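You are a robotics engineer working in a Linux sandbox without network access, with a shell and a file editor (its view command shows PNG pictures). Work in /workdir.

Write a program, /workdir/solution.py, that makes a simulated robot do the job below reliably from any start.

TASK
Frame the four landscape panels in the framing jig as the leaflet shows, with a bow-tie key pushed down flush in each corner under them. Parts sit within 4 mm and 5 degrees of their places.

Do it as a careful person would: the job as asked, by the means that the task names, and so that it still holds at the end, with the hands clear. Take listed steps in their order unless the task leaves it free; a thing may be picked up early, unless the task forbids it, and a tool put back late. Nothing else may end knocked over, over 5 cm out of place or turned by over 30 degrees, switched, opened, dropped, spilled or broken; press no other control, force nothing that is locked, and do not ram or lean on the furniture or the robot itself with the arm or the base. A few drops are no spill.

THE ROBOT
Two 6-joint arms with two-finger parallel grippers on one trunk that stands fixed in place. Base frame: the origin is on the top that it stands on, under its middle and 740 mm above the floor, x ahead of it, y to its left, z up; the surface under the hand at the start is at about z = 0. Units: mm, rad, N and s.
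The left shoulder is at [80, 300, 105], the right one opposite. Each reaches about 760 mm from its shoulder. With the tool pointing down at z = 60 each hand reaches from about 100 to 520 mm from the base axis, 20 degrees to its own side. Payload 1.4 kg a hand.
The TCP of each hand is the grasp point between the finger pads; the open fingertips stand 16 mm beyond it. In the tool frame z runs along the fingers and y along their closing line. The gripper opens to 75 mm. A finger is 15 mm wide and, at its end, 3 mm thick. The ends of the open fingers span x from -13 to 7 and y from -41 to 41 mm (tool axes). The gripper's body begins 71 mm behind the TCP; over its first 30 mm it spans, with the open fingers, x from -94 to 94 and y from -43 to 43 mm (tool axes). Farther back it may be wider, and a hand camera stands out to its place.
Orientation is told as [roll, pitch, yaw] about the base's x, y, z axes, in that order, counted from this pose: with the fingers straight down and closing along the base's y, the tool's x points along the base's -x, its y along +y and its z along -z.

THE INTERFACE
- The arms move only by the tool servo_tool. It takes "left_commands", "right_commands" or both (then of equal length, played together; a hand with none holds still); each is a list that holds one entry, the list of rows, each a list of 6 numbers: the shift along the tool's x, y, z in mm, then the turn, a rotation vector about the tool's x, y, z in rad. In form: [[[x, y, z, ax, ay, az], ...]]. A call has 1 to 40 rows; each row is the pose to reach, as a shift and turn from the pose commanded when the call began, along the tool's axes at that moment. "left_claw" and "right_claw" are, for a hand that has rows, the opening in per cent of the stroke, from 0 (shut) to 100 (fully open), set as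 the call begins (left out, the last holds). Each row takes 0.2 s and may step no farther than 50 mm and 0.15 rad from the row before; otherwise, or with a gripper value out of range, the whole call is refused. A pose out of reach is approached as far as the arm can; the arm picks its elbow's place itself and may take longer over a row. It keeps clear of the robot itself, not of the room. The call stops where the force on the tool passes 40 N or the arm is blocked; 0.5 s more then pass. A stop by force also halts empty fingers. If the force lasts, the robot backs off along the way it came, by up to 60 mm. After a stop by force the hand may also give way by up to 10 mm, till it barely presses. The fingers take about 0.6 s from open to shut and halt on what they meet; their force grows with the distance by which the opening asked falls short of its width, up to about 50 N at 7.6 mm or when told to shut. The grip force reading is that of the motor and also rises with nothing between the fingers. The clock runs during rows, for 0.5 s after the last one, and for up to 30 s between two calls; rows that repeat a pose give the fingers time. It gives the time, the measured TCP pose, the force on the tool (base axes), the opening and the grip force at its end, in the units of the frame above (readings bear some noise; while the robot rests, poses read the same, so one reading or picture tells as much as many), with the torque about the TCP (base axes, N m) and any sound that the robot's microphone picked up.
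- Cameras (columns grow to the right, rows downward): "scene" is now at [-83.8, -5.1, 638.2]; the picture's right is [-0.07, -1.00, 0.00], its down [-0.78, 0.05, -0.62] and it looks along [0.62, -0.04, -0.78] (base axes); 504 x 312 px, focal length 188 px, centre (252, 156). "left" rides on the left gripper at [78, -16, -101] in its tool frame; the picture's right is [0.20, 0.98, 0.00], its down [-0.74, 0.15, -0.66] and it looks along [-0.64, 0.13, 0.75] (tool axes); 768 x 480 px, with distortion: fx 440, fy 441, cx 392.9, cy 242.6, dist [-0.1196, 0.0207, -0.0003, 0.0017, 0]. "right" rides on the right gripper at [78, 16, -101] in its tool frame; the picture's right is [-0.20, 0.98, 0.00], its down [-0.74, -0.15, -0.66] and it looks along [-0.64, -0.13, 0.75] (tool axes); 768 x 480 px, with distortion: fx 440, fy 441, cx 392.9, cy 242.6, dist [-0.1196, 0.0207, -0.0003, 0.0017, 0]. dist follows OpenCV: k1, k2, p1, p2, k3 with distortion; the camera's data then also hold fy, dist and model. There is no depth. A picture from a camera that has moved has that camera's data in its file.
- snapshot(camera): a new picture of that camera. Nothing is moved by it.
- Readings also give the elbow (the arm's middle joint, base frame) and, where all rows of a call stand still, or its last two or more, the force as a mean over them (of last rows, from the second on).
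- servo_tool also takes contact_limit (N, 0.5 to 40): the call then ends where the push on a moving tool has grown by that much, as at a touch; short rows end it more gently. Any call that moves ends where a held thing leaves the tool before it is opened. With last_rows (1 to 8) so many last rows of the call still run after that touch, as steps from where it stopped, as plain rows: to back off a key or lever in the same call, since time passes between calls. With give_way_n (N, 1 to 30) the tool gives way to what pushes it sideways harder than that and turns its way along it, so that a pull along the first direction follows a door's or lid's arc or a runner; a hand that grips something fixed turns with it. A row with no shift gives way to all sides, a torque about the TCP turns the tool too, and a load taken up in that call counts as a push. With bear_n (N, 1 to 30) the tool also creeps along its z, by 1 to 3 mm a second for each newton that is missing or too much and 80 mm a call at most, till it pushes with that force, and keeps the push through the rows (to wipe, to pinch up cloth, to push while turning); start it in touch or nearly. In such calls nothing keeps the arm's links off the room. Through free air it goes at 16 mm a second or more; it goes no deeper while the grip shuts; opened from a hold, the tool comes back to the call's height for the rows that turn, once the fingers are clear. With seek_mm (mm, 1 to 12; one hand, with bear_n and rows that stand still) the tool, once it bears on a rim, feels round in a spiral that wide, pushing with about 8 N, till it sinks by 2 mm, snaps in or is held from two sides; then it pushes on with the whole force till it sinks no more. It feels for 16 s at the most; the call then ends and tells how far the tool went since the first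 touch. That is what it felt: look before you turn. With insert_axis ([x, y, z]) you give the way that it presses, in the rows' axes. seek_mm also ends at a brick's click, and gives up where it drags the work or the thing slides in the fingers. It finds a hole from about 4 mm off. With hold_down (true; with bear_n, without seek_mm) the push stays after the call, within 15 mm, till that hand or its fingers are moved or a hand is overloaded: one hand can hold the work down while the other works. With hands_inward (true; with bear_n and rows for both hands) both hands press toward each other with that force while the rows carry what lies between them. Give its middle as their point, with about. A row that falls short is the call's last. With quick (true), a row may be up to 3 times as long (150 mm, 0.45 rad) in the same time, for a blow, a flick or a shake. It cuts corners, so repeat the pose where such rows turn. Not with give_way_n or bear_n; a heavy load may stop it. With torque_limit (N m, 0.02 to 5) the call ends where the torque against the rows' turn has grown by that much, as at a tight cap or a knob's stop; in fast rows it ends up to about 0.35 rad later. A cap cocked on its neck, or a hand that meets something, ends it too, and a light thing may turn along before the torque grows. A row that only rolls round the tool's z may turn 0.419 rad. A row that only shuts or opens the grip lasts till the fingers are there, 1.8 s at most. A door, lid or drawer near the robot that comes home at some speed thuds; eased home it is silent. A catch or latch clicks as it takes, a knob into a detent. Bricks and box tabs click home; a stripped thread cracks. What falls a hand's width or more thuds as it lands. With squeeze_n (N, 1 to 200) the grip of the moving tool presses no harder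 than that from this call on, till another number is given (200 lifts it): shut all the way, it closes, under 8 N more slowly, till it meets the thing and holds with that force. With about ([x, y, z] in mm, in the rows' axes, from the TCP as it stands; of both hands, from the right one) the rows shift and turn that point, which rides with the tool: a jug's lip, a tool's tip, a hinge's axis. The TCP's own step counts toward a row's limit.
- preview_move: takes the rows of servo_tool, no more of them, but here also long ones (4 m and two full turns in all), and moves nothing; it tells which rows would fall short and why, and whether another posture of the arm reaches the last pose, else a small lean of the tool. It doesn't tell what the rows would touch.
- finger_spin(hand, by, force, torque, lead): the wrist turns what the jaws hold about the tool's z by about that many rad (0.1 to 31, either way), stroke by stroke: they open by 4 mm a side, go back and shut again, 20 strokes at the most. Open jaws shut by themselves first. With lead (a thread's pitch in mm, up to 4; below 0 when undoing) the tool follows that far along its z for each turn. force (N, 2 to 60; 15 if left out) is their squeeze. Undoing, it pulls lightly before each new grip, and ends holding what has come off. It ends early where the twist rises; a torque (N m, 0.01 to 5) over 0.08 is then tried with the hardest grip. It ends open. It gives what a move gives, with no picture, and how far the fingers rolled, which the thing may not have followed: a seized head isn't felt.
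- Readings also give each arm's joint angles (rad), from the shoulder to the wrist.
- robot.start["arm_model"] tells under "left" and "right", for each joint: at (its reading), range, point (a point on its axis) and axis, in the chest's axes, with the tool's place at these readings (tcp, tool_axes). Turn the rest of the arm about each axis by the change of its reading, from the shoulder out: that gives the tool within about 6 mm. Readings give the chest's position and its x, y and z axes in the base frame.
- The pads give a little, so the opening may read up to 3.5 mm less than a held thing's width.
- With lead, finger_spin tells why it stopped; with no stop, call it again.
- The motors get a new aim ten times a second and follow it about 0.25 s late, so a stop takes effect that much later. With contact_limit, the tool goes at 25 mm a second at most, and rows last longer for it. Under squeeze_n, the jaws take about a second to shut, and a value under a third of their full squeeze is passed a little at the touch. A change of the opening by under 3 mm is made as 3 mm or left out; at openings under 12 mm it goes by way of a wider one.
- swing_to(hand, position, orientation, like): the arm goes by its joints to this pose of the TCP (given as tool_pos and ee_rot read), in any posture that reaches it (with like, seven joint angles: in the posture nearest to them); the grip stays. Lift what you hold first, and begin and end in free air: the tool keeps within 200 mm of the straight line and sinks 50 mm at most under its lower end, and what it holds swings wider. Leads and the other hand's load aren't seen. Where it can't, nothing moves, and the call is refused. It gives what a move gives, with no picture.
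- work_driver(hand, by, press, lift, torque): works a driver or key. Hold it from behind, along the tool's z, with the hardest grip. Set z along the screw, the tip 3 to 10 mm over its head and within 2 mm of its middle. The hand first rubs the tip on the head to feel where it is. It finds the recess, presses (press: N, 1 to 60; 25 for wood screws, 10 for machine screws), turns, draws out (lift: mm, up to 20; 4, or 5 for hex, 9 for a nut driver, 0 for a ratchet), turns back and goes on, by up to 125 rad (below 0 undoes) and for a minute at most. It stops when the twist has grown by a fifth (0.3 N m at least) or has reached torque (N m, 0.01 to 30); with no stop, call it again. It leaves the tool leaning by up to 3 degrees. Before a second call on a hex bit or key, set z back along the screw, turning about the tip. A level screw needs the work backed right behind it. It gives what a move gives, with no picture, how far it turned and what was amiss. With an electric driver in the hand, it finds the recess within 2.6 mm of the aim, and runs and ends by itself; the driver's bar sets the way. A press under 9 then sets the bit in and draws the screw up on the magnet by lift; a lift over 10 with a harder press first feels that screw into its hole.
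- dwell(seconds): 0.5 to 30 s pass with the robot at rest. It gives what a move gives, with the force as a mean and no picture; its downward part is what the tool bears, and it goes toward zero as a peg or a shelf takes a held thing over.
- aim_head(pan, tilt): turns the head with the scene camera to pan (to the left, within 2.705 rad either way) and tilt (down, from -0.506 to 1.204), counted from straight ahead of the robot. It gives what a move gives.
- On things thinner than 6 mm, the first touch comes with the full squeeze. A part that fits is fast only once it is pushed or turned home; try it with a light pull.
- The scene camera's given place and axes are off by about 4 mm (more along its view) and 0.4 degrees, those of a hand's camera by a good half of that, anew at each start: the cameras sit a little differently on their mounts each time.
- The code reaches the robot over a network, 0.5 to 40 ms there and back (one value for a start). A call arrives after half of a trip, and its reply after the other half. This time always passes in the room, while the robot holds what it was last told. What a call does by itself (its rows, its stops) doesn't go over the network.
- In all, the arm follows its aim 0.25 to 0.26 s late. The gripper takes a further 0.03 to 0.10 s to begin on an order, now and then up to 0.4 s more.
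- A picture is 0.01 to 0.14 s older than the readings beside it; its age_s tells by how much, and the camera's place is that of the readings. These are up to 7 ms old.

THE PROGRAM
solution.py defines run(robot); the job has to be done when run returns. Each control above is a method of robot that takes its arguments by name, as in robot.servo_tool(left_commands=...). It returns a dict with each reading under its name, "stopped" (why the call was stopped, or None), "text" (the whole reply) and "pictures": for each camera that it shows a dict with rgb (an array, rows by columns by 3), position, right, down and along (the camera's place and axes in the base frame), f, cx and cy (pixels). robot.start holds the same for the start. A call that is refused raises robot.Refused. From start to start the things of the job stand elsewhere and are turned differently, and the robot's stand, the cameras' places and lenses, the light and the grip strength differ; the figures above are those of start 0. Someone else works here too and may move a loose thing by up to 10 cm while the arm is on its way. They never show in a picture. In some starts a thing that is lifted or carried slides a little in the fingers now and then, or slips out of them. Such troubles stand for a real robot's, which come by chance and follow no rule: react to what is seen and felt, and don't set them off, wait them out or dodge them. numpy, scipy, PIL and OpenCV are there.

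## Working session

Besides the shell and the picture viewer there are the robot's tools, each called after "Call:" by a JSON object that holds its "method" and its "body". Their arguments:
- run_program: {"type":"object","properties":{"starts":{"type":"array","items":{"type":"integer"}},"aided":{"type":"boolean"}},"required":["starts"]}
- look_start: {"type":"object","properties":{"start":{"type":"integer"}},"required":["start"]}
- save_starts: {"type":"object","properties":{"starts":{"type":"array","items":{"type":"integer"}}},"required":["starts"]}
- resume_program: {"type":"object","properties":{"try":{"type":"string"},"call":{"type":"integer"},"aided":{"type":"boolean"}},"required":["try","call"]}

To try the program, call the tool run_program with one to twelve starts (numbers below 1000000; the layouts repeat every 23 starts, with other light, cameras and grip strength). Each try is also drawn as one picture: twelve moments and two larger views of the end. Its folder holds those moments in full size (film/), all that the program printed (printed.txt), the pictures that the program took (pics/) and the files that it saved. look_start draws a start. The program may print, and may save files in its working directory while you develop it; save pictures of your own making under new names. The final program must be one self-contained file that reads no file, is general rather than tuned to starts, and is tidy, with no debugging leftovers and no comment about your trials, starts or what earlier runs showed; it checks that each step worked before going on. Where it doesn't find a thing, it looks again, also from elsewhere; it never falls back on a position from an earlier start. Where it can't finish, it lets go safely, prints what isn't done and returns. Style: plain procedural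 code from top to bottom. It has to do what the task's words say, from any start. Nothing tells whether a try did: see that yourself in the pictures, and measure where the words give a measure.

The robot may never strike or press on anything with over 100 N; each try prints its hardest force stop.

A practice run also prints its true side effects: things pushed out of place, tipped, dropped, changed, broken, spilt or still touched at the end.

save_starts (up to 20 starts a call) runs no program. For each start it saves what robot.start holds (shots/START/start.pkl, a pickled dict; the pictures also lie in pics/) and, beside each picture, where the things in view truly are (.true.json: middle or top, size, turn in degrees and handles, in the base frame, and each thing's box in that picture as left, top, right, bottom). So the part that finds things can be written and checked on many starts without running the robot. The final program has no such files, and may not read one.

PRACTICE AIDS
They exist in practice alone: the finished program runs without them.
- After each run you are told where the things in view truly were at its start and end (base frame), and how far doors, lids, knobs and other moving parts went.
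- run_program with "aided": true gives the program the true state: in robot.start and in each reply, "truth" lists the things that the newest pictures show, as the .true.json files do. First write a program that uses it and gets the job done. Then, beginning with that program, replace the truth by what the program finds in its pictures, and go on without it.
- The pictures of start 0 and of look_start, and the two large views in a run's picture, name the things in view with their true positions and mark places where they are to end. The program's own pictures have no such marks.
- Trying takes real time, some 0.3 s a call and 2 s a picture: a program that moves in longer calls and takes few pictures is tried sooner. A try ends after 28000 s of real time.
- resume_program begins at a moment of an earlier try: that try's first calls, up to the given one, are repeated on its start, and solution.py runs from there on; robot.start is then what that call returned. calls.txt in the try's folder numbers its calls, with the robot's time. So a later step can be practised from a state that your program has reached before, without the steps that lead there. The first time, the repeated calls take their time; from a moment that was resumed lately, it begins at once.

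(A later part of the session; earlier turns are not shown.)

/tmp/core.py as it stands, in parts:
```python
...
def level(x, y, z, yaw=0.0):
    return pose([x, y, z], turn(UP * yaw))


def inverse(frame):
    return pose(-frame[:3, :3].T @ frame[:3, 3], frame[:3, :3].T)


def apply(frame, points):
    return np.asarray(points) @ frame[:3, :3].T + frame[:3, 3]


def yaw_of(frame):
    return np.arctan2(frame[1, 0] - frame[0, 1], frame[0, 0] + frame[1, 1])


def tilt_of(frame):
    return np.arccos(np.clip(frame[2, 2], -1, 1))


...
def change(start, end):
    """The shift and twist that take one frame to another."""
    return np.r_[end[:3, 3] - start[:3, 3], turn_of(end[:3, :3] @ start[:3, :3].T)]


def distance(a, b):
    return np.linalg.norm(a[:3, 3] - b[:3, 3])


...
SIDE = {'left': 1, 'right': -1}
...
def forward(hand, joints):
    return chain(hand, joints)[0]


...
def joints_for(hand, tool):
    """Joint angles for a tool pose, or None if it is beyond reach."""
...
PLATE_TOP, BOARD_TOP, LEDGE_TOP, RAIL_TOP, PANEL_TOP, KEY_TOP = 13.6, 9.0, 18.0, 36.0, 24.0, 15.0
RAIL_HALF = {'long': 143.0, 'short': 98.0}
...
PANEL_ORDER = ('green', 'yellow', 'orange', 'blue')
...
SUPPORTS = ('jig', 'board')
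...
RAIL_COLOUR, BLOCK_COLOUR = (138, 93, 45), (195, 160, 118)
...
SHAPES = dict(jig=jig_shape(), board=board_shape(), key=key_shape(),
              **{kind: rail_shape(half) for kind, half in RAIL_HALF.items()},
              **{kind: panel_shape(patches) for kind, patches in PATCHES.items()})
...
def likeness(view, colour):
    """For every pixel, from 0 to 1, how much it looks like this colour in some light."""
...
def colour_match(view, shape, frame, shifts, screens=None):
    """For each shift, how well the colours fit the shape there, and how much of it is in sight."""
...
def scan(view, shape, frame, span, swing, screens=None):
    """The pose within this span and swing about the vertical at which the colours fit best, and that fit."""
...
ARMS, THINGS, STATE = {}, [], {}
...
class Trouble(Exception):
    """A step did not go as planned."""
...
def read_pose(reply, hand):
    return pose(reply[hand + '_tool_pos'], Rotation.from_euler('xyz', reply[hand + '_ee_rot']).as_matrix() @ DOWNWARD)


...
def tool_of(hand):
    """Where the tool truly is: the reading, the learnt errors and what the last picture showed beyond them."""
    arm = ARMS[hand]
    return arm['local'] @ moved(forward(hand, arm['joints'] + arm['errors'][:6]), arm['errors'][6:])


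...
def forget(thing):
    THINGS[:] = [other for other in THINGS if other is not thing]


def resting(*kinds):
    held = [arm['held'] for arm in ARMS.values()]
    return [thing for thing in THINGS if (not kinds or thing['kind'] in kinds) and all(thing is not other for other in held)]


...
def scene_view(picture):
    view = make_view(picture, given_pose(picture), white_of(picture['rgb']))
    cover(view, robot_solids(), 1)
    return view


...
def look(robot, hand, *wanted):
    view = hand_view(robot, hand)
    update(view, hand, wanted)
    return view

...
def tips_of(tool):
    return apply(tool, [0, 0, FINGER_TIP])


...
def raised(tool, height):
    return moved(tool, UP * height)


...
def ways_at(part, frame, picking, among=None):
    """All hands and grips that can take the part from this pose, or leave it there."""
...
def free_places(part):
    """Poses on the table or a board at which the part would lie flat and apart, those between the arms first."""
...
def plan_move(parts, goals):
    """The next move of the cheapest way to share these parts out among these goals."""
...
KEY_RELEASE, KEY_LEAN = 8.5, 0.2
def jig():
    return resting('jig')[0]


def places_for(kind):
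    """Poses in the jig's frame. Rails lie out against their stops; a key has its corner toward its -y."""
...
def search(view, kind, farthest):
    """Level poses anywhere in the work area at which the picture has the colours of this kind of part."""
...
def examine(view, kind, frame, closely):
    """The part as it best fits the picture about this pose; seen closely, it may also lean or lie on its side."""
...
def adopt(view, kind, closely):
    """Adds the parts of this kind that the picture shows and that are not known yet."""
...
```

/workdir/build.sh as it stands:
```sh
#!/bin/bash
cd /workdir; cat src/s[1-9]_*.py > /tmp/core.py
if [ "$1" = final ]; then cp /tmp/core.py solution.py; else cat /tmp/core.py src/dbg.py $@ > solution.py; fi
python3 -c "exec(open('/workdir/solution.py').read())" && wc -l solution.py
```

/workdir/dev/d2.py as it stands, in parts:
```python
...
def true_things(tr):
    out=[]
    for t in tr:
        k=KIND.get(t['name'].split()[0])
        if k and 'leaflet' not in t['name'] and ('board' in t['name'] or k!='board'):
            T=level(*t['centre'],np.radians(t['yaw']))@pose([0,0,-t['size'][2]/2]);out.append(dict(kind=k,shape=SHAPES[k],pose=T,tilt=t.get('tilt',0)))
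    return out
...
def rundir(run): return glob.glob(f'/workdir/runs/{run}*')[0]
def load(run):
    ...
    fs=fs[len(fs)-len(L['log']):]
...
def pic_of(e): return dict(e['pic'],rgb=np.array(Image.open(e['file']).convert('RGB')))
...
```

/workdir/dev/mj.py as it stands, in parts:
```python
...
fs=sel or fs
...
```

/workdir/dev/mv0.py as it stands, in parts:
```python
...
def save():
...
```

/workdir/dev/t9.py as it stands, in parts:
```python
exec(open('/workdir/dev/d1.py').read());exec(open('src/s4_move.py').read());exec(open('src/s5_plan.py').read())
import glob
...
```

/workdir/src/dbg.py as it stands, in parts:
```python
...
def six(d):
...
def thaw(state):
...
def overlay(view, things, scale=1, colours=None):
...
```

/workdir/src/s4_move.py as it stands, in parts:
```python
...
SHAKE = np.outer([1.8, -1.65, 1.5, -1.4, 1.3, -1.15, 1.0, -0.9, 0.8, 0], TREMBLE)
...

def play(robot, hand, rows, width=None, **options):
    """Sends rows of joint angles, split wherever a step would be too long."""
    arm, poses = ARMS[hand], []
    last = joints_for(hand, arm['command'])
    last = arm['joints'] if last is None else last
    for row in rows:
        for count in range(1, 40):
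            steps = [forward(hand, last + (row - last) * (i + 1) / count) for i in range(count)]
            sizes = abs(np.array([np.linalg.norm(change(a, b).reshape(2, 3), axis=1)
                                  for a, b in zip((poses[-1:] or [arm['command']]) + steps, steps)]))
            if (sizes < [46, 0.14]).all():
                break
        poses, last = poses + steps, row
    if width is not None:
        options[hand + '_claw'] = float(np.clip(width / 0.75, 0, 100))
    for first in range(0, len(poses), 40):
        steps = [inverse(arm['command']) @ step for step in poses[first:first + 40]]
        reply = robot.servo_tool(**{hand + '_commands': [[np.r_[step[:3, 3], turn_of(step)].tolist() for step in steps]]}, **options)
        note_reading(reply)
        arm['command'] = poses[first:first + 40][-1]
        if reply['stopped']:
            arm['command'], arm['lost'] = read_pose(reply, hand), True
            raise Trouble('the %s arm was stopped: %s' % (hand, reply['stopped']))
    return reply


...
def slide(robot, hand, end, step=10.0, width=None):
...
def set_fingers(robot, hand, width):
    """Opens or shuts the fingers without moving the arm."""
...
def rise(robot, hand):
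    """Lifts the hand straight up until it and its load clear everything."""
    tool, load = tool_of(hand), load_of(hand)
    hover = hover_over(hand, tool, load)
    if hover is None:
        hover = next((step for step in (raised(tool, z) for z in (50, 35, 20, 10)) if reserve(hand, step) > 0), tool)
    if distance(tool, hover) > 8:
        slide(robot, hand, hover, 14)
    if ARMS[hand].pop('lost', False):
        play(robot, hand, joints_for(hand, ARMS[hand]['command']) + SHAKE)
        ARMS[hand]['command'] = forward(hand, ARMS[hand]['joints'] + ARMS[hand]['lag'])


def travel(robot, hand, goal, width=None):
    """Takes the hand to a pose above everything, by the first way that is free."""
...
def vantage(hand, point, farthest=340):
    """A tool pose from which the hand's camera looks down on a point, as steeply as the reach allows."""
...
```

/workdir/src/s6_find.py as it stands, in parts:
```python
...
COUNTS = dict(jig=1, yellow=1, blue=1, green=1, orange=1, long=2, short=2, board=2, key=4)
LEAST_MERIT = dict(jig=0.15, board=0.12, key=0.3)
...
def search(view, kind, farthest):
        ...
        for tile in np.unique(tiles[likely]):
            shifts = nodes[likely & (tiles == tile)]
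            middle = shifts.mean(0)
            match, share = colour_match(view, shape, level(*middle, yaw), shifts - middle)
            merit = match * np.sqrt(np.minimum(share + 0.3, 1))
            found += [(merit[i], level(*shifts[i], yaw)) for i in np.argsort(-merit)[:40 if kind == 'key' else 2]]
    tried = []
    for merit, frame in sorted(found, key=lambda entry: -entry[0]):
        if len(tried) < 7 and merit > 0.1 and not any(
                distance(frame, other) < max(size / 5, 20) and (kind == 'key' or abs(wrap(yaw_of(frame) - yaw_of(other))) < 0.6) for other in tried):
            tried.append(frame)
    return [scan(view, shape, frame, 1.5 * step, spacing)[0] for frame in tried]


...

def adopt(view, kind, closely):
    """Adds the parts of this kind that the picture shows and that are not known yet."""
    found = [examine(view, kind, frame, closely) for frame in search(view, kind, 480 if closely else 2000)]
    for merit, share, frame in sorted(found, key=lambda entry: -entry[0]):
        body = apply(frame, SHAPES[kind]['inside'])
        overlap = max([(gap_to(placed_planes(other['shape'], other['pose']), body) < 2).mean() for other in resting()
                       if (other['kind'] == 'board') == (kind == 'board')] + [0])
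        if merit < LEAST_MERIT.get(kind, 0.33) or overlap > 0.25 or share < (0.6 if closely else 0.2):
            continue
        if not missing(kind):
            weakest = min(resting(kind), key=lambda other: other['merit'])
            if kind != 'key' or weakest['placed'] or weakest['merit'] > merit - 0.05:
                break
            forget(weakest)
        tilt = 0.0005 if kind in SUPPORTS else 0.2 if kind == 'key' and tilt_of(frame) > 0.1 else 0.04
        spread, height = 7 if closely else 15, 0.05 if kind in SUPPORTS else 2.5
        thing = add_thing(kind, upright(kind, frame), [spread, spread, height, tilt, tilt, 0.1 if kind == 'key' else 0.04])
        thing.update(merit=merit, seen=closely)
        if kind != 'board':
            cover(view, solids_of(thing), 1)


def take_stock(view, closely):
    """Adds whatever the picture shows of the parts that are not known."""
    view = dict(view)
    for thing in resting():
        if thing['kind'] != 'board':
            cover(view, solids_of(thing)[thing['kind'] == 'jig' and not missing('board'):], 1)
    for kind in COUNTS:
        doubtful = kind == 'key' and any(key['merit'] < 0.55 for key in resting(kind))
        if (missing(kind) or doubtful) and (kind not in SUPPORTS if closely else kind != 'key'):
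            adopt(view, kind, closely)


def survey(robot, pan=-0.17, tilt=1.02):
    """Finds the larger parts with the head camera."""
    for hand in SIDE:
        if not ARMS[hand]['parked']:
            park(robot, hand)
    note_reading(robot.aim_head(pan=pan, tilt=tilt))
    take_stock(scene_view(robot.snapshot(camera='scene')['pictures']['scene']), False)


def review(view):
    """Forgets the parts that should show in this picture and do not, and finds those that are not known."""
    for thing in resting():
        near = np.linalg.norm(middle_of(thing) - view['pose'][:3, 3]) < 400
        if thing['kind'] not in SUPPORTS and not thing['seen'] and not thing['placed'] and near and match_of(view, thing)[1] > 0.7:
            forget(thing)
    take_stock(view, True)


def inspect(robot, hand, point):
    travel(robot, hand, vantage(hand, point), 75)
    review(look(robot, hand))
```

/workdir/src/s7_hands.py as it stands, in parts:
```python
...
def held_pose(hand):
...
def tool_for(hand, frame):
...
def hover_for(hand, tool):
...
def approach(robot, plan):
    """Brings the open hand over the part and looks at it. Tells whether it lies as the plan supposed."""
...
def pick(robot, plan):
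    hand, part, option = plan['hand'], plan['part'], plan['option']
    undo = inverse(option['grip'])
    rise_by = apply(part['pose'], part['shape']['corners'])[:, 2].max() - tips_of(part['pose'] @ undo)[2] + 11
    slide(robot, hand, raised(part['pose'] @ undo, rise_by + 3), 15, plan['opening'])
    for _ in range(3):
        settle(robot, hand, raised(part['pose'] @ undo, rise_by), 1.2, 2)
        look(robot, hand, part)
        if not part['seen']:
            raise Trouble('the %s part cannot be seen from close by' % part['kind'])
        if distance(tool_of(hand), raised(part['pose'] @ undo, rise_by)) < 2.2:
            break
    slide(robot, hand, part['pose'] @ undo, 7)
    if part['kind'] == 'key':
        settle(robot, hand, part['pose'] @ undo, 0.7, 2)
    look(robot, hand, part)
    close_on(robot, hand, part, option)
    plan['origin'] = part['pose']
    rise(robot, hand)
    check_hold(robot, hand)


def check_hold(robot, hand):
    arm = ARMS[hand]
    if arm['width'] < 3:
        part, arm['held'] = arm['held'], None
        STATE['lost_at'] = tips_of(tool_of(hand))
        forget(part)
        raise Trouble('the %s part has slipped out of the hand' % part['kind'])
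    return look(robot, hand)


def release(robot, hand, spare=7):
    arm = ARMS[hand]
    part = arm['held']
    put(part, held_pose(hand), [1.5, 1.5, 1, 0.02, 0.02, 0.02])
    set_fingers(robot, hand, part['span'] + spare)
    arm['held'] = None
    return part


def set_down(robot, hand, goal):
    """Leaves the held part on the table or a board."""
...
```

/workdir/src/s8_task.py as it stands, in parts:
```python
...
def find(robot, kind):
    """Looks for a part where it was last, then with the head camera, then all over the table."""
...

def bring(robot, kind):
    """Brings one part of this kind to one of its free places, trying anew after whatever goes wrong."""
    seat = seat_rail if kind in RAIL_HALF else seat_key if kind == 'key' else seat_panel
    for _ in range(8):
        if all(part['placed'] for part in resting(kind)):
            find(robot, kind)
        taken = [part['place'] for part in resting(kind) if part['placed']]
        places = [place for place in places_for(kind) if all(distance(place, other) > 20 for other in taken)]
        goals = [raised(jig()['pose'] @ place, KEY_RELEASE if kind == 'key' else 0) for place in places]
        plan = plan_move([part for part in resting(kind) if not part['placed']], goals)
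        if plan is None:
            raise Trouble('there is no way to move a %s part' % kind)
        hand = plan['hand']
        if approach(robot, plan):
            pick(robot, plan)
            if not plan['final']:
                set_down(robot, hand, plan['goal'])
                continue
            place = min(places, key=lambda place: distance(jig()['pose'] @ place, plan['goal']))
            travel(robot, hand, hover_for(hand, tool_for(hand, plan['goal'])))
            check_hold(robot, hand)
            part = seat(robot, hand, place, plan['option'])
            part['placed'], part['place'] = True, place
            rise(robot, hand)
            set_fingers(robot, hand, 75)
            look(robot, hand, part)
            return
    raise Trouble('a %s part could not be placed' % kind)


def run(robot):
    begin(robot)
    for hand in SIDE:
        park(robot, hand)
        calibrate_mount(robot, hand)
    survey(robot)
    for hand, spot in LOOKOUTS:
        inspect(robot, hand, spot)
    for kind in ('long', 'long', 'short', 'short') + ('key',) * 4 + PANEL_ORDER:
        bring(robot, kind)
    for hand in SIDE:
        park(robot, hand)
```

```bash
cd /workdir; cat > dev/log.sh <<'E'
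#!/bin/bash
# usage: log.sh RUN [from_t] [to_t]
cat /workdir/runs/$1*/dbg.txt | awk -v a=${2:-0} -v b=${3:-99999} '$1>=a && $1<=b' | sed -E 's/loc\[[^]]*\] //; s/(ye|bl|gr|or|bo)[01]\.[0-9]+ ?//g; s/ +/ /g' | cut -c1-${W:-170}
E
chmod +x dev/log.sh; dev/log.sh 017_start24 45 | head -90
```

```text
 55.2 look 19 r ji0.59 lo0.94
 58.6 look 21 r 
 63.2 look 23 r ji0.84 lo0.91 
 66.1 look 25 r lo0.86 sh0.90 ke0.82 ke0.81
 69.1 look 27 r ke0.79
 69.1 PLAN long [ 314. -372.] right final [ 243. -151.] pitch 9 cost 0.1 open 27.8
 72.9 look 29 r ji0.73 lo0.87 sh0.93
 77.0 look 32 r ji0.68 lo0.87 sh0.95
 78.6 look 34 r ji0.69 lo0.83 sh0.91
 82.0 STOP stopped in row 5 (right hand): the held thing left the tool; the commanded pose is now the measured one
 82.0 and, straight(tool_of(hand), end, step), width) | line 853, in glide | return play(robot, hand, joints[1:] + lead + arm['lag'], width) | line 844, in play | raise T
 82.0 PRINT The run crashed 82.0 and, straight(tool_of(hand), end, step), width) | line 853, in glide | return play(robot, hand, joints[1:] + lead + arm['lag'], width) | 
 82.0 left errors [ 1.34 -0.24 -0.64 -3.52 0.94 0.64] [-7.38 1.46 -1.33]
 82.0 right errors [-0.74 0.35 -0.08 2.32 -0.02 1.28] [6.71 0.02 0.63]
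```

```bash
cd /workdir && dev/log.sh 017_start28 60 | head -50; tail -8 runs/017_start24/calls.txt | cut -c1-260; python3 dev/mj.py 017_start24 2 .8 21 29-34
```

```text
 64.0 look 21 r 
 68.6 look 23 r ji0.85 lo0.94
 71.5 look 25 r lo0.76 ke0.81
 75.2 look 27 r ke0.82 ke0.81
 75.2 PLAN long [ 309. -389.] right final [ 245. -153.] pitch 9 cost 0.1 open 27.8
 78.6 look 29 r ji0.74 lo0.89
 82.4 look 32 r ji0.72 lo0.91
 84.1 look 34 r ji0.73 lo0.93
 87.5 look 37 r ji0.76 | held 0.88
 87.5 picked w 9.5 grip err [0.1 0.2 -1.5 -0.2 -0.0 0.1]
 91.2 look 39 r ji0.80 | held 0.90 off[1.0 -6.0 53.4 -0.1 -0.3 0.6]
 99.6 look 43 r ji0.75 | held 0.88 off[-0.2 1.9 21.9 -0.1 -0.2 0.0]
 101.4 look 45 r ji0.80 | held 0.87 off[0.5 2.3 1.8 0.1 -0.4 0.1]
 103.9 ease [-0.1 -0.8 2.2 -0.1 -0.1 0.1] aim [-0.0 -1.0 1.5 0.0 -0.0 -0.0] F [ 1.4 0.3 -0.9]
 106.3 ease [0.3 -0.5 1.1 0.3 -0.0 0.1] aim [-0.0 -1.0 -1.5 0.0 -0.0 -0.0] F [ 0.2 -0.1 0.5]
 107.6 look 49 r ji0.77 lo0.88 | off[0.9 0.3 1.0 0.0 -0.1 -0.0]
 111.7 ease [0.5 -0.3 1.6 0.5 -0.1 0.1] aim [-0.0 -1.0 1.5 -0.0 0.0 0.0] F [-0.8 -1.1 -2.2]
 113.8 ease [-0.5 0.2 1.1 0.3 -0.1 -0.0] aim [-0.0 -1.0 -1.5 0.0 0.0 0.0] F [0.8 0.2 0.8]
 115.2 look 54 r ji0.77 lo0.90 | off[0.1 0.3 1.1 0.1 -0.1 -0.0]
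 118.3 look 57 r ji0.82 sh0.95 lo0.86 | off[0.2 0.4 1.2 0.1 -0.1 -0.1]
 118.3 DONE long call 57
 118.3 line 1750, in run | (globals().get('experiment') or real_run)(spy) | line 1589, in run | bring(robot, kind) | line 1669, in outer | r = inner(*a, **k) | line 1561,
 118.3 PRINT The run crashed 118.3 line 1750, in run | (globals().get('experiment') or real_run)(spy) | line 1589, in run | bring(robot, kind) | line 1669, in outer | r =
 118.3 left errors [-0.95 0.21 -0.1 0.84 -0.89 0.93] [ 3.1 1. -1.04]
 118.3 right errors [ 1.41 -0.29 -0. -2.14 3.78 2.66] [-4.04 -1.62 0.11]
29 72.9 s snapshot
30 74.5 s servo_tool
31 77.0 s servo_tool
32 77.0 s snapshot
33 78.6 s servo_tool
34 78.7 s snapshot
35 80.3 s servo_tool
36 82.0 s servo_tool
```

View /workdir/pics/m1.png

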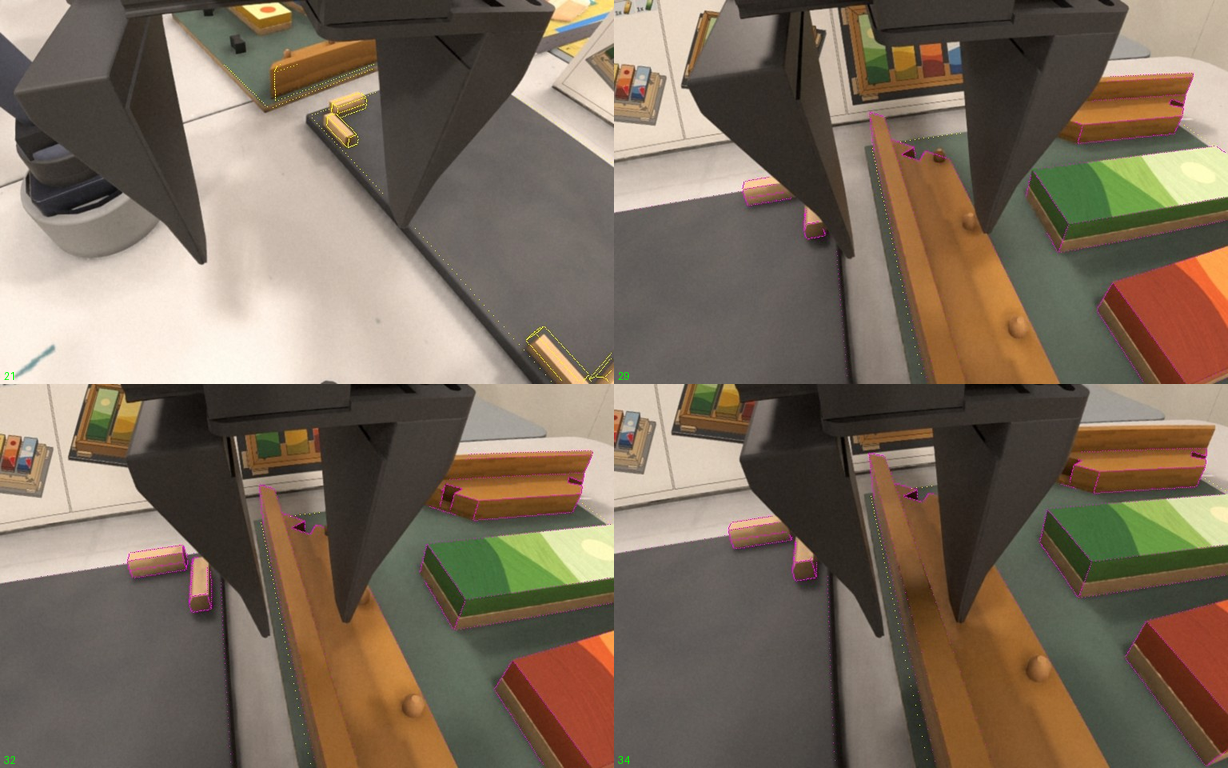

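```bash
cd /workdir && cat > dev/t16.py <<'E'
exec(open('/workdir/dev/d2.py').read())
thaw(pickle.load(open(rundir(sys.argv[1])+'/log.pkl','rb'))['final']);kind=sys.argv[2]
print(' '.join('%s(%.0f,%.0f,%.0f|%.0f t%.0f)' % (t['kind'][:2], *t['pose'][:3, 3], np.degrees(yaw_of(t['pose'])),np.degrees(tilt_of(t['pose']))) for t in THINGS))
def show(ways): return ' '.join('%s%.0f@%.0f:%.1f'%(w['hand'][0],np.degrees(np.arccos(-inverse(w['option']['grip'])[2,2])),tips_of(inverse(w['option']['grip']))[0],w['cost']) for w in ways[:6]),len(ways)
for part in resting(kind):
    if not part['placed']:
        print('pick',part['pose'][:2,3].round(),show(ways_at(part,part['pose'],True)));last=part
for pl in places_for(kind):
    g=raised(jig()['pose']@pl,KEY_RELEASE if kind=='key' else 0)
    for h in SIDE: print('goal',g[:2,3].round(),show([w for w in ways_at(last,g,False) if w['hand']==h]))
fp=list(free_places(last));print(len(fp),[(int(f[0,3]),int(f[1,3]),int(np.degrees(yaw_of(f)))) for f in fp[:30]])
E
python3 dev/t16.py 017_start28 long
```

```text
ji(320,-151,0|90 t0) ye(253,232,8|-1 t0) gr(337,-535,8|174 t0) or(223,-611,8|-8 t0) sh(419,241,7|90 t1) bo(300,202,0|90 t0) bo(302,-501,0|86 t0) bl(335,265,7|-6 t0) sh(255,88,10|2 t1) ke(216,331,9|167 t0) ke(194,157,8|34 t1) lo(245,-152,15|-90 t0) ke(162,-475,0|-3 t2) ke(159,-553,7|-161 t2) lo(443,-563,7|-92 t18)
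pick [ 443. -563.] ('', 0)
goal [ 395. -150.] ('l34@36:1.9 l34@18:2.3', 2)
goal [ 395. -150.] ('r17@0:0.1 r9@0:0.2 r26@0:0.3 r34@-0:0.4 r9@-18:0.5 r17@18:0.5', 34)
goal [ 245. -152.] ('l26@0:0.3 l34@-0:0.4 l17@-18:0.5 l17@0:0.6 l26@18:0.6 l26@-18:0.6', 15)
goal [ 245. -152.] ('r9@0:0.0 r17@0:0.1 r0@-0:0.2 r26@-0:0.3 r9@18:0.4 r9@-18:0.4', 26)
22 [(110, 0, 112), (110, 0, -90), (110, 0, -67), (110, -25, 90), (110, -25, 112), (110, -25, -67), (110, 25, 112), (110, 25, -90), (110, 25, -67), (110, 50, 90), (110, 50, -67), (160, -100, 90), (160, -100, -90), (160, -125, 90), (160, -125, -90), (160, -150, 90), (160, -150, -90), (160, -175, 90), (160, -175, -90), (160, -200, -90), (310, -400, 0), (310, -400, 180)]
```

```bash
cd /workdir && W=330 dev/log.sh 017_start28 0 62; cat > dev/t17.py <<'E'
exec(open('/workdir/dev/d2.py').read())
L=load(sys.argv[1]);e=[e for e in L.values() if e['camera']=='scene'][0];thaw(e['state']);v=scene_view(pic_of(e));tr=true_things(e['truth'])
for k in ('jig',)+PANEL_ORDER: adopt(v,k,False)
for kind in RAIL_HALF:
    for f in search(v,kind,2000):
        m,sh,T=examine(v,kind,f,False);u=min([t for t in tr if t['kind'] in RAIL_HALF],key=lambda t:distance(t['pose'],T))
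        print(kind,'on',u['kind'],'%.2f %.2f'%(m,sh),six(change(u['pose'],T)))
im=overlay(v,THINGS,2);im[~np.kron(v['open'],np.ones((2,2),bool))]//=2;Image.fromarray(im).save('/workdir/pics/m1.png')
E
python3 dev/t17.py 017_start28
```

```text
 4.8 mount left True [-4.0 1.0 0.3 -0.1 -0.2 0.0]
 9.7 mount right True [-0.2 1.5 -1.2 0.1 -0.1 -0.1]
 10.9 survey 6 ji(320,-150,90) ye(256,237,-2) bl(339,267,-7) gr(331,-537,173) or(216,-613,-9) lo(308,-391,176) lo(417,-516,86) sh(424,242,89) sh(256,89,-1) bo(300,204,89) bo(302,-506,86)
 27.6 look 8 l 
 31.0 look 10 l ji0.84 sh0.95 sh0.79
 36.0 look 12 l ji0.87 sh0.92 
 40.5 look 14 l 
 44.1 look 16 l ji0.86 ke0.79
 59.7 look 19 r 
long on long 0.94 1.00 [5.0 -5.0 -0.0 -0.0 0.0 0.1]
long on long 0.57 1.00 [36.6 1.6 0.0 -0.0 0.0 -177.3]
long on long 0.52 1.00 [23.5 -1.7 0.0 -0.0 0.0 -178.8]
long on short 0.53 1.00 [7.1 31.5 0.0 0.0 -0.0 0.5]
long on short 0.50 1.00 [21.6 -14.0 -0.0 -0.0 0.0 -179.8]
long on short 0.52 1.00 [4.0 -31.1 -0.1 -0.0 -0.0 0.9]
long on short 0.49 1.00 [23.2 5.0 -0.0 0.0 0.0 -178.6]
short on short 0.91 1.00 [4.5 -5.7 0.0 -0.0 -0.0 -0.6]
short on short 0.92 1.00 [7.4 1.6 0.0 0.0 0.0 0.3]
short on long 0.54 1.00 [48.2 -18.3 -0.0 -0.0 -0.0 13.2]
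short on short 0.57 1.00 [24.8 19.6 -0.0 -0.0 -0.0 175.6]
short on long 0.65 1.00 [-41.4 1.4 -0.0 0.0 0.0 0.0]
short on long 0.75 1.00 [-43.0 -1.7 -0.0 -0.0 0.0 0.2]
short on short 0.56 1.00 [28.0 -7.8 -0.0 0.0 0.0 -171.7]
```

```bash
cd /workdir && python3 - <<'E'
s=open('src/s6_find.py').read()
old=s[s.index("def adopt("):s.index("        body = apply(frame")]
s=s.replace(old,'''def candidates(view, kinds, closely):
    """Kinds and poses worth examining. What looks like one kind of rail may be the other, or lie the other way round."""
    found = [(kind, frame) for kind in kinds for frame in search(view, kind, 480 if closely else 2000)]
    if kinds[0] in RAIL_HALF:
        seeds = sorted(found, key=lambda entry: -colour_match(view, SHAPES[entry[0]], entry[1], np.zeros((1, 3)))[0][0])[:6]
        for (kind, frame), other, flip in itertools.product(seeds, kinds, (0, np.pi)):
            for along in {end * (RAIL_HALF[kind] - RAIL_HALF[other]) for end in (1, -1)}:
                variant = frame @ level(along, 0, 0, flip)
                if not any(known == other and distance(variant, near) < 15 and variant[:3, 0] @ near[:3, 0] > 0.9 for known, near in found):
                    found.append((other, scan(view, SHAPES[other], variant, 18, 0.06)[0]))
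    matches = [colour_match(view, SHAPES[kind], frame, np.zeros((1, 3)))[0][0] for kind, frame in found]
    return [found[i] for i in np.argsort(matches)[::-1][:6 if closely else 16]]


def adopt(view, kinds, closely):
    """Adds the parts of these kinds that the picture shows and that are not known yet."""
    found = [(kind,) + examine(view, kind, frame, closely) for kind, frame in candidates(view, kinds, closely)]
    for kind, merit, share, frame in sorted(found, key=lambda entry: -entry[1]):
''')
s=s.replace("merit < LEAST_MERIT.get(kind, 0.33)","merit < LEAST_MERIT.get(kind, 0.55)")
s=s.replace("""weakest['merit'] > merit - 0.05:
                break""","""weakest['merit'] > merit - 0.05:
                continue""")
old=s[s.index("    for kind in COUNTS:\n        doubtful"):s.index("def survey")]
s=s.replace(old,'''    for kinds in [('jig',)] + [(kind,) for kind in PANEL_ORDER] + [tuple(RAIL_HALF), ('board',), ('key',)]:
        doubtful = kinds[0] == 'key' and any(key['merit'] < 0.45 for key in resting('key'))
        if (doubtful or any(map(missing, kinds))) and (kinds[0] not in SUPPORTS if closely else kinds[0] != 'key'):
            adopt(view, kinds, closely)


''')
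s=s.replace("""    take_stock(view, True)


def inspect""","""    take_stock(view, True)


def inspect""")
s=s.replace("""    travel(robot, hand, vantage(hand, point), 75)
    review(look(robot, hand))""","""    tool = vantage(hand, point)
    if tool is not None:
        travel(robot, hand, tool, 75)
        review(look(robot, hand))""")
open('src/s6_find.py','w').write(s)

s=open('src/s4_move.py').read()
s=s.replace("""            arm['command'], arm['lost'] = read_pose(reply, hand), True
""","""            arm['command'] = read_pose(reply, hand)
            if 'left the tool' in reply['stopped'] and arm['held'] is not None:
                lose(hand)
""")
s=s.replace('''def play(robot''','''def lose(hand):
    part, ARMS[hand]['held'] = ARMS[hand]['held'], None
    STATE['lost_at'] = tool_of(hand)[:3, 3]
    forget(part)
    raise Trouble('the %s part has slipped out of the hand' % part['kind'])


def play(robot''')
s=s.replace("""    if ARMS[hand].pop('lost', False):
        play(robot, hand, joints_for(hand, ARMS[hand]['command']) + SHAKE)
        ARMS[hand]['command'] = forward(hand, ARMS[hand]['joints'] + ARMS[hand]['lag'])
""","")
open('src/s4_move.py','w').write(s)

s=open('src/s7_hands.py').read()
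old=s[s.index("def check_hold("):s.index("def release(")]
s=s.replace(old,'''def check_hold(robot, hand):
    if ARMS[hand]['width'] < 3:
        lose(hand)
    return look(robot, hand)


''')
s=s.replace("    plan['origin'] = part['pose']\n","")
s+='''

def put_aside(robot, hand):
    """Leaves the held part at a free place, or else where it came from."""
    part = ARMS[hand]['held']
    way = [(hand, dict(grip=part['grip'], span=part['span'], cost=0))]
    places = sorted(free_places(part), key=lambda frame: distance(frame, held_pose(hand)))
    set_down(robot, hand, next((frame for frame in places if ways_at(part, frame, False, way)), part['pose']))


def recover(robot):
    """After a mishap: both hands up and empty, with nothing dropped from a height."""
    for hand, arm in ARMS.items():
        for attempt in range(3):
            try:
                if arm['held'] is not None and attempt == 2:
                    slide(robot, hand, raised(tool_of(hand), PLATE_TOP - held_pose(hand)[2, 3]), 5)
                    release(robot, hand)
                rise(robot, hand)
                if arm['held'] is not None:
                    check_hold(robot, hand)
                    put_aside(robot, hand)
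                break
            except Trouble as trouble:
                print(trouble)
'''
open('src/s7_hands.py','w').write(s)

s=open('src/s8_task.py').read()
old=s[s.index("def bring("):s.index("def run(")]
s=s.replace(old,'''def advance(robot, kind):
    """Makes one move of a part of this kind. Tells whether that has seated it."""
    if all(part['placed'] for part in resting(kind)):
        find(robot, kind)
    taken = [part['place'] for part in resting(kind) if part['placed']]
    places = [place for place in places_for(kind) if all(distance(place, other) > 20 for other in taken)]
    goals = [raised(jig()['pose'] @ place, KEY_RELEASE if kind == 'key' else 0) for place in places]
    loose = [part for part in resting(kind) if not part['placed']]
    plan = plan_move(loose, goals)
    if plan is None:
        STATE['lost_at'] = loose[0]['pose'][:3, 3]
        for part in loose:
            forget(part)
        raise Trouble('there is no way to move the %s part as it seems to lie' % kind)
    hand = plan['hand']
    if not approach(robot, plan):
        return False
    pick(robot, plan)
    if not plan['final']:
        set_down(robot, hand, plan['goal'])
        return False
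    place = min(places, key=lambda place: distance(jig()['pose'] @ place, plan['goal']))
    travel(robot, hand, hover_for(hand, tool_for(hand, plan['goal'])))
    check_hold(robot, hand)
    part = (seat_rail if kind in RAIL_HALF else seat_key if kind == 'key' else seat_panel)(robot, hand, place, plan['option'])
    part['placed'], part['place'] = True, place
    rise(robot, hand)
    set_fingers(robot, hand, 75)
    look(robot, hand, part)
    return True


def bring(robot, kind):
    """Seats one part of this kind, trying anew after whatever goes wrong."""
    for _ in range(10):
        try:
            if advance(robot, kind):
                return
        except Trouble as trouble:
            print(trouble)
            recover(robot)
    raise Trouble('a %s part could not be placed' % kind)


''')
open('src/s8_task.py','w').write(s)
s=open('dev/t17.py').read()
s=s[:s.index("for k in ('jig'")]+"t0=time.time();take_stock(v,False);print(time.time()-t0,' '.join('%s(%.0f,%.0f,%.0f)%.2f' % (t['kind'][:2], *t['pose'][:2, 3], np.degrees(yaw_of(t['pose'])),t['merit']) for t in THINGS))\n"
open('dev/t17.py','w').write(s)
E
./build.sh; python3 dev/t17.py 017_start28; python3 dev/t14.py s 23 36 44 | cut -c1-220
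```

```text
1816 solution.py
10.966539144515991 ji(320,-150,90)0.66 gr(331,-537,173)0.86 ye(256,237,-2)0.92 or(216,-613,-9)0.84 bl(339,267,-7)0.98 lo(308,-391,176)0.94 sh(424,242,89)0.92 sh(414,-553,85)0.91 bo(289,196,-1)0.31 bo(270,-507,89)0.30
011_start23 scene 10.7s ji4/-0(0.71) gr7/-1(0.89) ye4/-0(0.84) or11/-2(0.88) bl5/-1(0.82) lo5/0(0.98) sh5/-1(0.89) sh7/1(0.87) lo3/-1(0.59) bo3/-1(0.51) bo6/8(0.24) MISSING key key key key
011_start36 scene 10.8s ji10/-0(0.48) gr6/-1(0.77) !!ye19/-1(0.85) or5/-1(0.80) !!bl21/-2(0.96) lo12/0(0.84) sh7/-2(0.77) !!sh20/-0(0.76) lo14/1(0.62) !!bo17/-0(0.45) bo15/1(0.27) MISSING key key key key
011_start44 scene 11.0s ji6/0(0.66) gr6/1(0.93) ye3/0(0.89) or6/-0(0.96) bl4/-0(0.97) lo4/-0(0.99) sh7/-2(0.84) sh6/-0t0:7(0.79) lo2/0(0.72) bo5/0(0.44) bo10/7(0.24) MISSING key key key key
```

```bash
cd /workdir && cat > dev/t18.py <<'E'
exec(open('/workdir/dev/d2.py').read())
L=load(sys.argv[1]);e=[e for e in L.values() if e['camera']=='scene'][0];thaw(e['state']);v=scene_view(pic_of(e));tr=true_things(e['truth'])
for k in ('jig',)+PANEL_ORDER: adopt(v,(k,),False)
u=[t for t in tr if t['kind']=='long' and t['pose'][1,3]>0][0]
T,m=scan(v,u['shape'],u['pose'],15,.05);print(m,six(change(u['pose'],T)),examine(v,'long',T,False)[:2])
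for k,f in candidates(v,('long','short'),False):
    if distance(f,T)<80: print(k,six(change(T,f)),colour_match(v,SHAPES[k],f,np.zeros((1,3))),'%.2f'%examine(v,k,f,False)[0])
a=overlay(v,[dict(u,pose=T)],5);b=np.kron(likeness(v,RAIL_COLOUR).reshape(312,504)*v['open'],np.ones((5,5)))
Image.fromarray(np.concatenate([a[550:1100,750:1200],np.dstack([b*255]*3).astype(np.uint8)[550:1100,750:1200]],1)).save('/workdir/pics/m1.png')
E
python3 dev/t18.py 017_start28
```

```text
0.6522852352530045 [4.2 1.7 0.0 0.0 0.0 0.5] (np.float64(0.714014036642948), np.float64(1.0))
short [-49.5 1.1 0.0 0.0 0.0 -0.1] (array([0.61]), array([1.])) 0.65
long [18.8 -3.7 0.0 -0.0 -0.0 -179.5] (array([0.59]), array([1.])) 0.52
```

View /workdir/pics/m1.png

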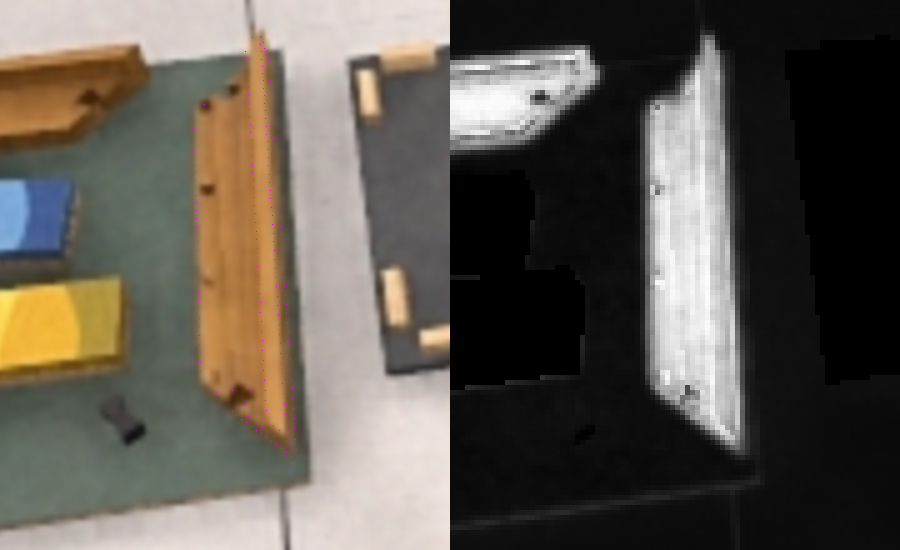

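```bash
cd /workdir && python3 - <<'E'
s=open('src/s6_find.py').read()
old=s[s.index("def candidates("):s.index("def adopt(")]
s=s.replace(old,'''def candidates(view, kinds, closely):
    """Kinds and poses worth examining. What looks like one kind of rail may be the other, or lie the other way round."""
    found = sorted(((kind,) + entry for kind in kinds for entry in search(view, kind, 480 if closely else 2000)), key=lambda entry: -entry[2])
    if kinds[0] not in RAIL_HALF:
        return found[:4 if closely and kinds[0] != 'key' else 7]
    seeds, chosen = [], []
    for kind, frame, match in found:
        if match > 0.35 and len(seeds) < 5 and all(distance(frame, seed) > 65 for seed in seeds):
            seeds.append(frame)
            variants = [(other,) + scan(view, SHAPES[other], frame @ level(along, 0, 0, flip), 24, 0.08)
                        for other, flip in itertools.product(kinds, (0, np.pi))
                        for along in {end * (RAIL_HALF[kind] - RAIL_HALF[other]) for end in (1, -1)}]
            chosen += sorted(variants, key=lambda entry: -entry[2])[:3]
    return chosen


''')
s=s.replace("for kind, frame in candidates(view, kinds, closely)]","for kind, frame, _ in candidates(view, kinds, closely)]")
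s=s.replace("    return [scan(view, shape, frame, 1.5 * step, spacing)[0] for frame in tried]","    return [scan(view, shape, frame, 1.5 * step, spacing) for frame in tried]")
s=s.replace("if len(tried) < 7 and merit","if len(tried) < 9 and merit")
s=s.replace("LEAST_MERIT.get(kind, 0.55)","LEAST_MERIT.get(kind, 0.5)")
open('src/s6_find.py','w').write(s)
E
./build.sh; python3 dev/t17.py 017_start28; python3 dev/t14.py s 23 36 34 | cut -c1-220
```

```text
1818 solution.py
11.604047060012817 ji(320,-150,90)0.66 gr(331,-537,173)0.86 ye(256,237,-2)0.92 or(216,-613,-9)0.84 bl(339,267,-7)0.98 lo(308,-391,176)0.94 sh(424,242,89)0.92 sh(414,-553,85)0.91 lo(301,89,-1)0.72 bo(305,202,89)0.44 bo(270,-507,89)0.30
011_start23 scene 10.9s ji4/-0(0.71) gr7/-1(0.89) ye4/-0(0.84) or11/-2(0.88) bl5/-1(0.82) lo5/0(0.98) sh5/-1(0.88) sh7/1(0.87) lo3/-1(0.59) bo3/-1(0.51) bo6/8(0.24) MISSING key key key key
011_start36 scene 10.6s ji10/-0(0.48) gr6/-1(0.77) !!ye19/-1(0.85) or5/-1(0.80) !!bl21/-2(0.96) lo12/0(0.84) sh7/-2(0.77) !!sh20/-0(0.76) lo14/1(0.62) !!bo17/-0(0.45) bo15/1(0.27) MISSING key key key key
011_start34 scene 10.2s ji2/0(0.72) gr4/-1(0.85) ye6/-1(0.89) or3/-0(0.91) bl4/-1(0.88) lo4/-1(0.91) sh4/-2(0.81) sh5/-1(0.79) lo2/-0(0.66) bo2/-1(0.56) bo4/-0(0.34) MISSING key key key key
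```

Call:
{"method": "run_program", "body": {"starts": [24,28], "aided": true}}

```text
start 24: the program ran to its end; ended at 771 s after 399 calls; force stops 0; side effects: none; picture: runs/018_start24/film.png
truly, at the start (base frame, mm): framing jig middle [315.0, -150.0, 13.0], turned -90.0 degrees; long frame rail middle [322.0, 90.0, 27.0], turned 4.0 degrees; short frame rail middle [425.0, 276.0, 27.0], turned 94.0 degrees; bow-tie key middle [194.0, 175.0, 16.0], turned -96.0 degrees; bow-tie key middle [200.0, 304.0, 16.0], turned 65.0 degrees; long frame rail middle [317.0, -368.0, 27.0], turned 180.0 degrees; short frame rail middle [452.0, -562.0, 27.0], turned 86.0 degrees; bow-tie key middle [199.0, -488.0, 16.0], turned -25.0 degrees; bow-tie key middle [146.0, -533.0, 7.0], turned -74.0 degrees; green landscape panel middle [352.0, -513.0, 21.0], turned 177.0 degrees; yellow landscape panel middle [256.0, 272.0, 21.0], turned -178.0 degrees; orange landscape panel middle [269.0, -512.0, 21.0], turned -179.0 degrees; blue landscape panel middle [347.0, 236.0, 21.0], turned 7.0 degrees; moulding board middle [314.0, 204.0, 5.0], turned -86.0 degrees; framing leaflet middle [621.0, -277.0, 133.0], turned -90.0 degrees; picture board middle [317.0, -482.0, 5.0], turned -90.0 degrees
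truly, at the end (base frame, mm): framing jig middle [315.0, -150.0, 13.0], turned -90.0 degrees; long frame rail middle [390.0, -151.0, 32.0], turned 90.0 degrees; short frame rail middle [315.0, -30.0, 32.0], turned 180.0 degrees; bow-tie key middle [249.0, -38.0, 36.0], turned -138.0 degrees; bow-tie key middle [200.0, 304.0, 16.0], turned 65.0 degrees; long frame rail middle [241.0, -149.0, 32.0], turned -90.0 degrees; short frame rail middle [315.0, -269.0, 32.0], turned 0.0 degrees; bow-tie key middle [248.0, -260.0, 36.0], turned 133.0 degrees; bow-tie key middle [166.0, -298.0, 7.0], turned 114.0 degrees; green landscape panel middle [352.0, -513.0, 21.0], turned 177.0 degrees; yellow landscape panel middle [256.0, 272.0, 21.0], turned -178.0 degrees; orange landscape panel middle [269.0, -512.0, 21.0], turned -179.0 degrees; blue landscape panel middle [347.0, 236.0, 21.0], turned 7.0 degrees; moulding board middle [314.0, 204.0, 5.0], turned -86.0 degrees; picture board middle [317.0, -482.0, 5.0], turned -90.0 degrees
truly, parts that move: titanium white pail handle turns from -126 (shut) to 126 (open) degrees: 126 at the start, 126 to 126 on the way, 126 at the end
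The run crashed  770.9 line 1808, in run | (globals().get('experiment') or real_run)(spy) | line 1647, in run | bring(robot, kind) | line 1727, in outer | r = inner(*a, **k) | line 1635, in bring | raise Trouble('a %s part could not be placed' % kind) | <run_path>.Trouble: a key part could not be placed
sim 771 s, real 787 s, calls 399

start 28: the program crashed; ended at 1346 s after 730 calls; force stops 0; side effects: none; picture: runs/018_start28/film.png
truly, at the start (base frame, mm): framing jig middle [315.0, -150.0, 13.0], turned -90.0 degrees; long frame rail middle [297.0, 88.0, 27.0], turned -1.0 degrees; short frame rail middle [417.0, 240.0, 27.0], turned 89.0 degrees; bow-tie key middle [191.0, 159.0, 16.0], turned 33.0 degrees; bow-tie key middle [217.0, 333.0, 16.0], turned 168.0 degrees; long frame rail middle [303.0, -386.0, 27.0], turned 176.0 degrees; short frame rail middle [410.0, -547.0, 27.0], turned 86.0 degrees; bow-tie key middle [153.0, -468.0, 16.0], turned -3.0 degrees; bow-tie key middle [151.0, -549.0, 16.0], turned 19.0 degrees; green landscape panel middle [328.0, -532.0, 21.0], turned 173.0 degrees; yellow landscape panel middle [251.0, 233.0, 21.0], turned -2.0 degrees; orange landscape panel middle [214.0, -608.0, 21.0], turned -9.0 degrees; blue landscape panel middle [333.0, 265.0, 21.0], turned -7.0 degrees; moulding board middle [299.0, 202.0, 5.0], turned -91.0 degrees; framing leaflet middle [629.0, -293.0, 133.0], turned -88.0 degrees; picture board middle [295.0, -500.0, 5.0], turned -94.0 degrees
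truly, at the end (base frame, mm): framing jig middle [315.0, -150.0, 13.0], turned -90.0 degrees; long frame rail middle [390.0, -150.0, 32.0], turned 90.0 degrees; short frame rail middle [315.0, -31.0, 32.0], turned -180.0 degrees; bow-tie key middle [191.0, 159.0, 16.0], turned 33.0 degrees; bow-tie key middle [325.0, -370.0, 16.0], turned 5.0 degrees; long frame rail middle [240.0, -151.0, 32.0], turned -90.0 degrees; short frame rail middle [315.0, -270.0, 32.0], turned 0.0 degrees; bow-tie key middle [153.0, -468.0, 16.0], turned -3.0 degrees; bow-tie key middle [249.0, -262.0, 36.0], turned 139.0 degrees; green landscape panel middle [328.0, -532.0, 21.0], turned 173.0 degrees; yellow landscape panel middle [251.0, 233.0, 21.0], turned -2.0 degrees; orange landscape panel middle [214.0, -608.0, 21.0], turned -9.0 degrees; blue landscape panel middle [333.0, 265.0, 21.0], turned -7.0 degrees; picture board middle [295.0, -500.0, 5.0], turned -94.0 degrees; framing leaflet middle [629.0, -293.0, 133.0], turned -88.0 degrees
truly, parts that move: titanium white pail handle turns from -126 (shut) to 126 (open) degrees: 126 at the start, 126 to 126 on the way, 126 at the end
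```

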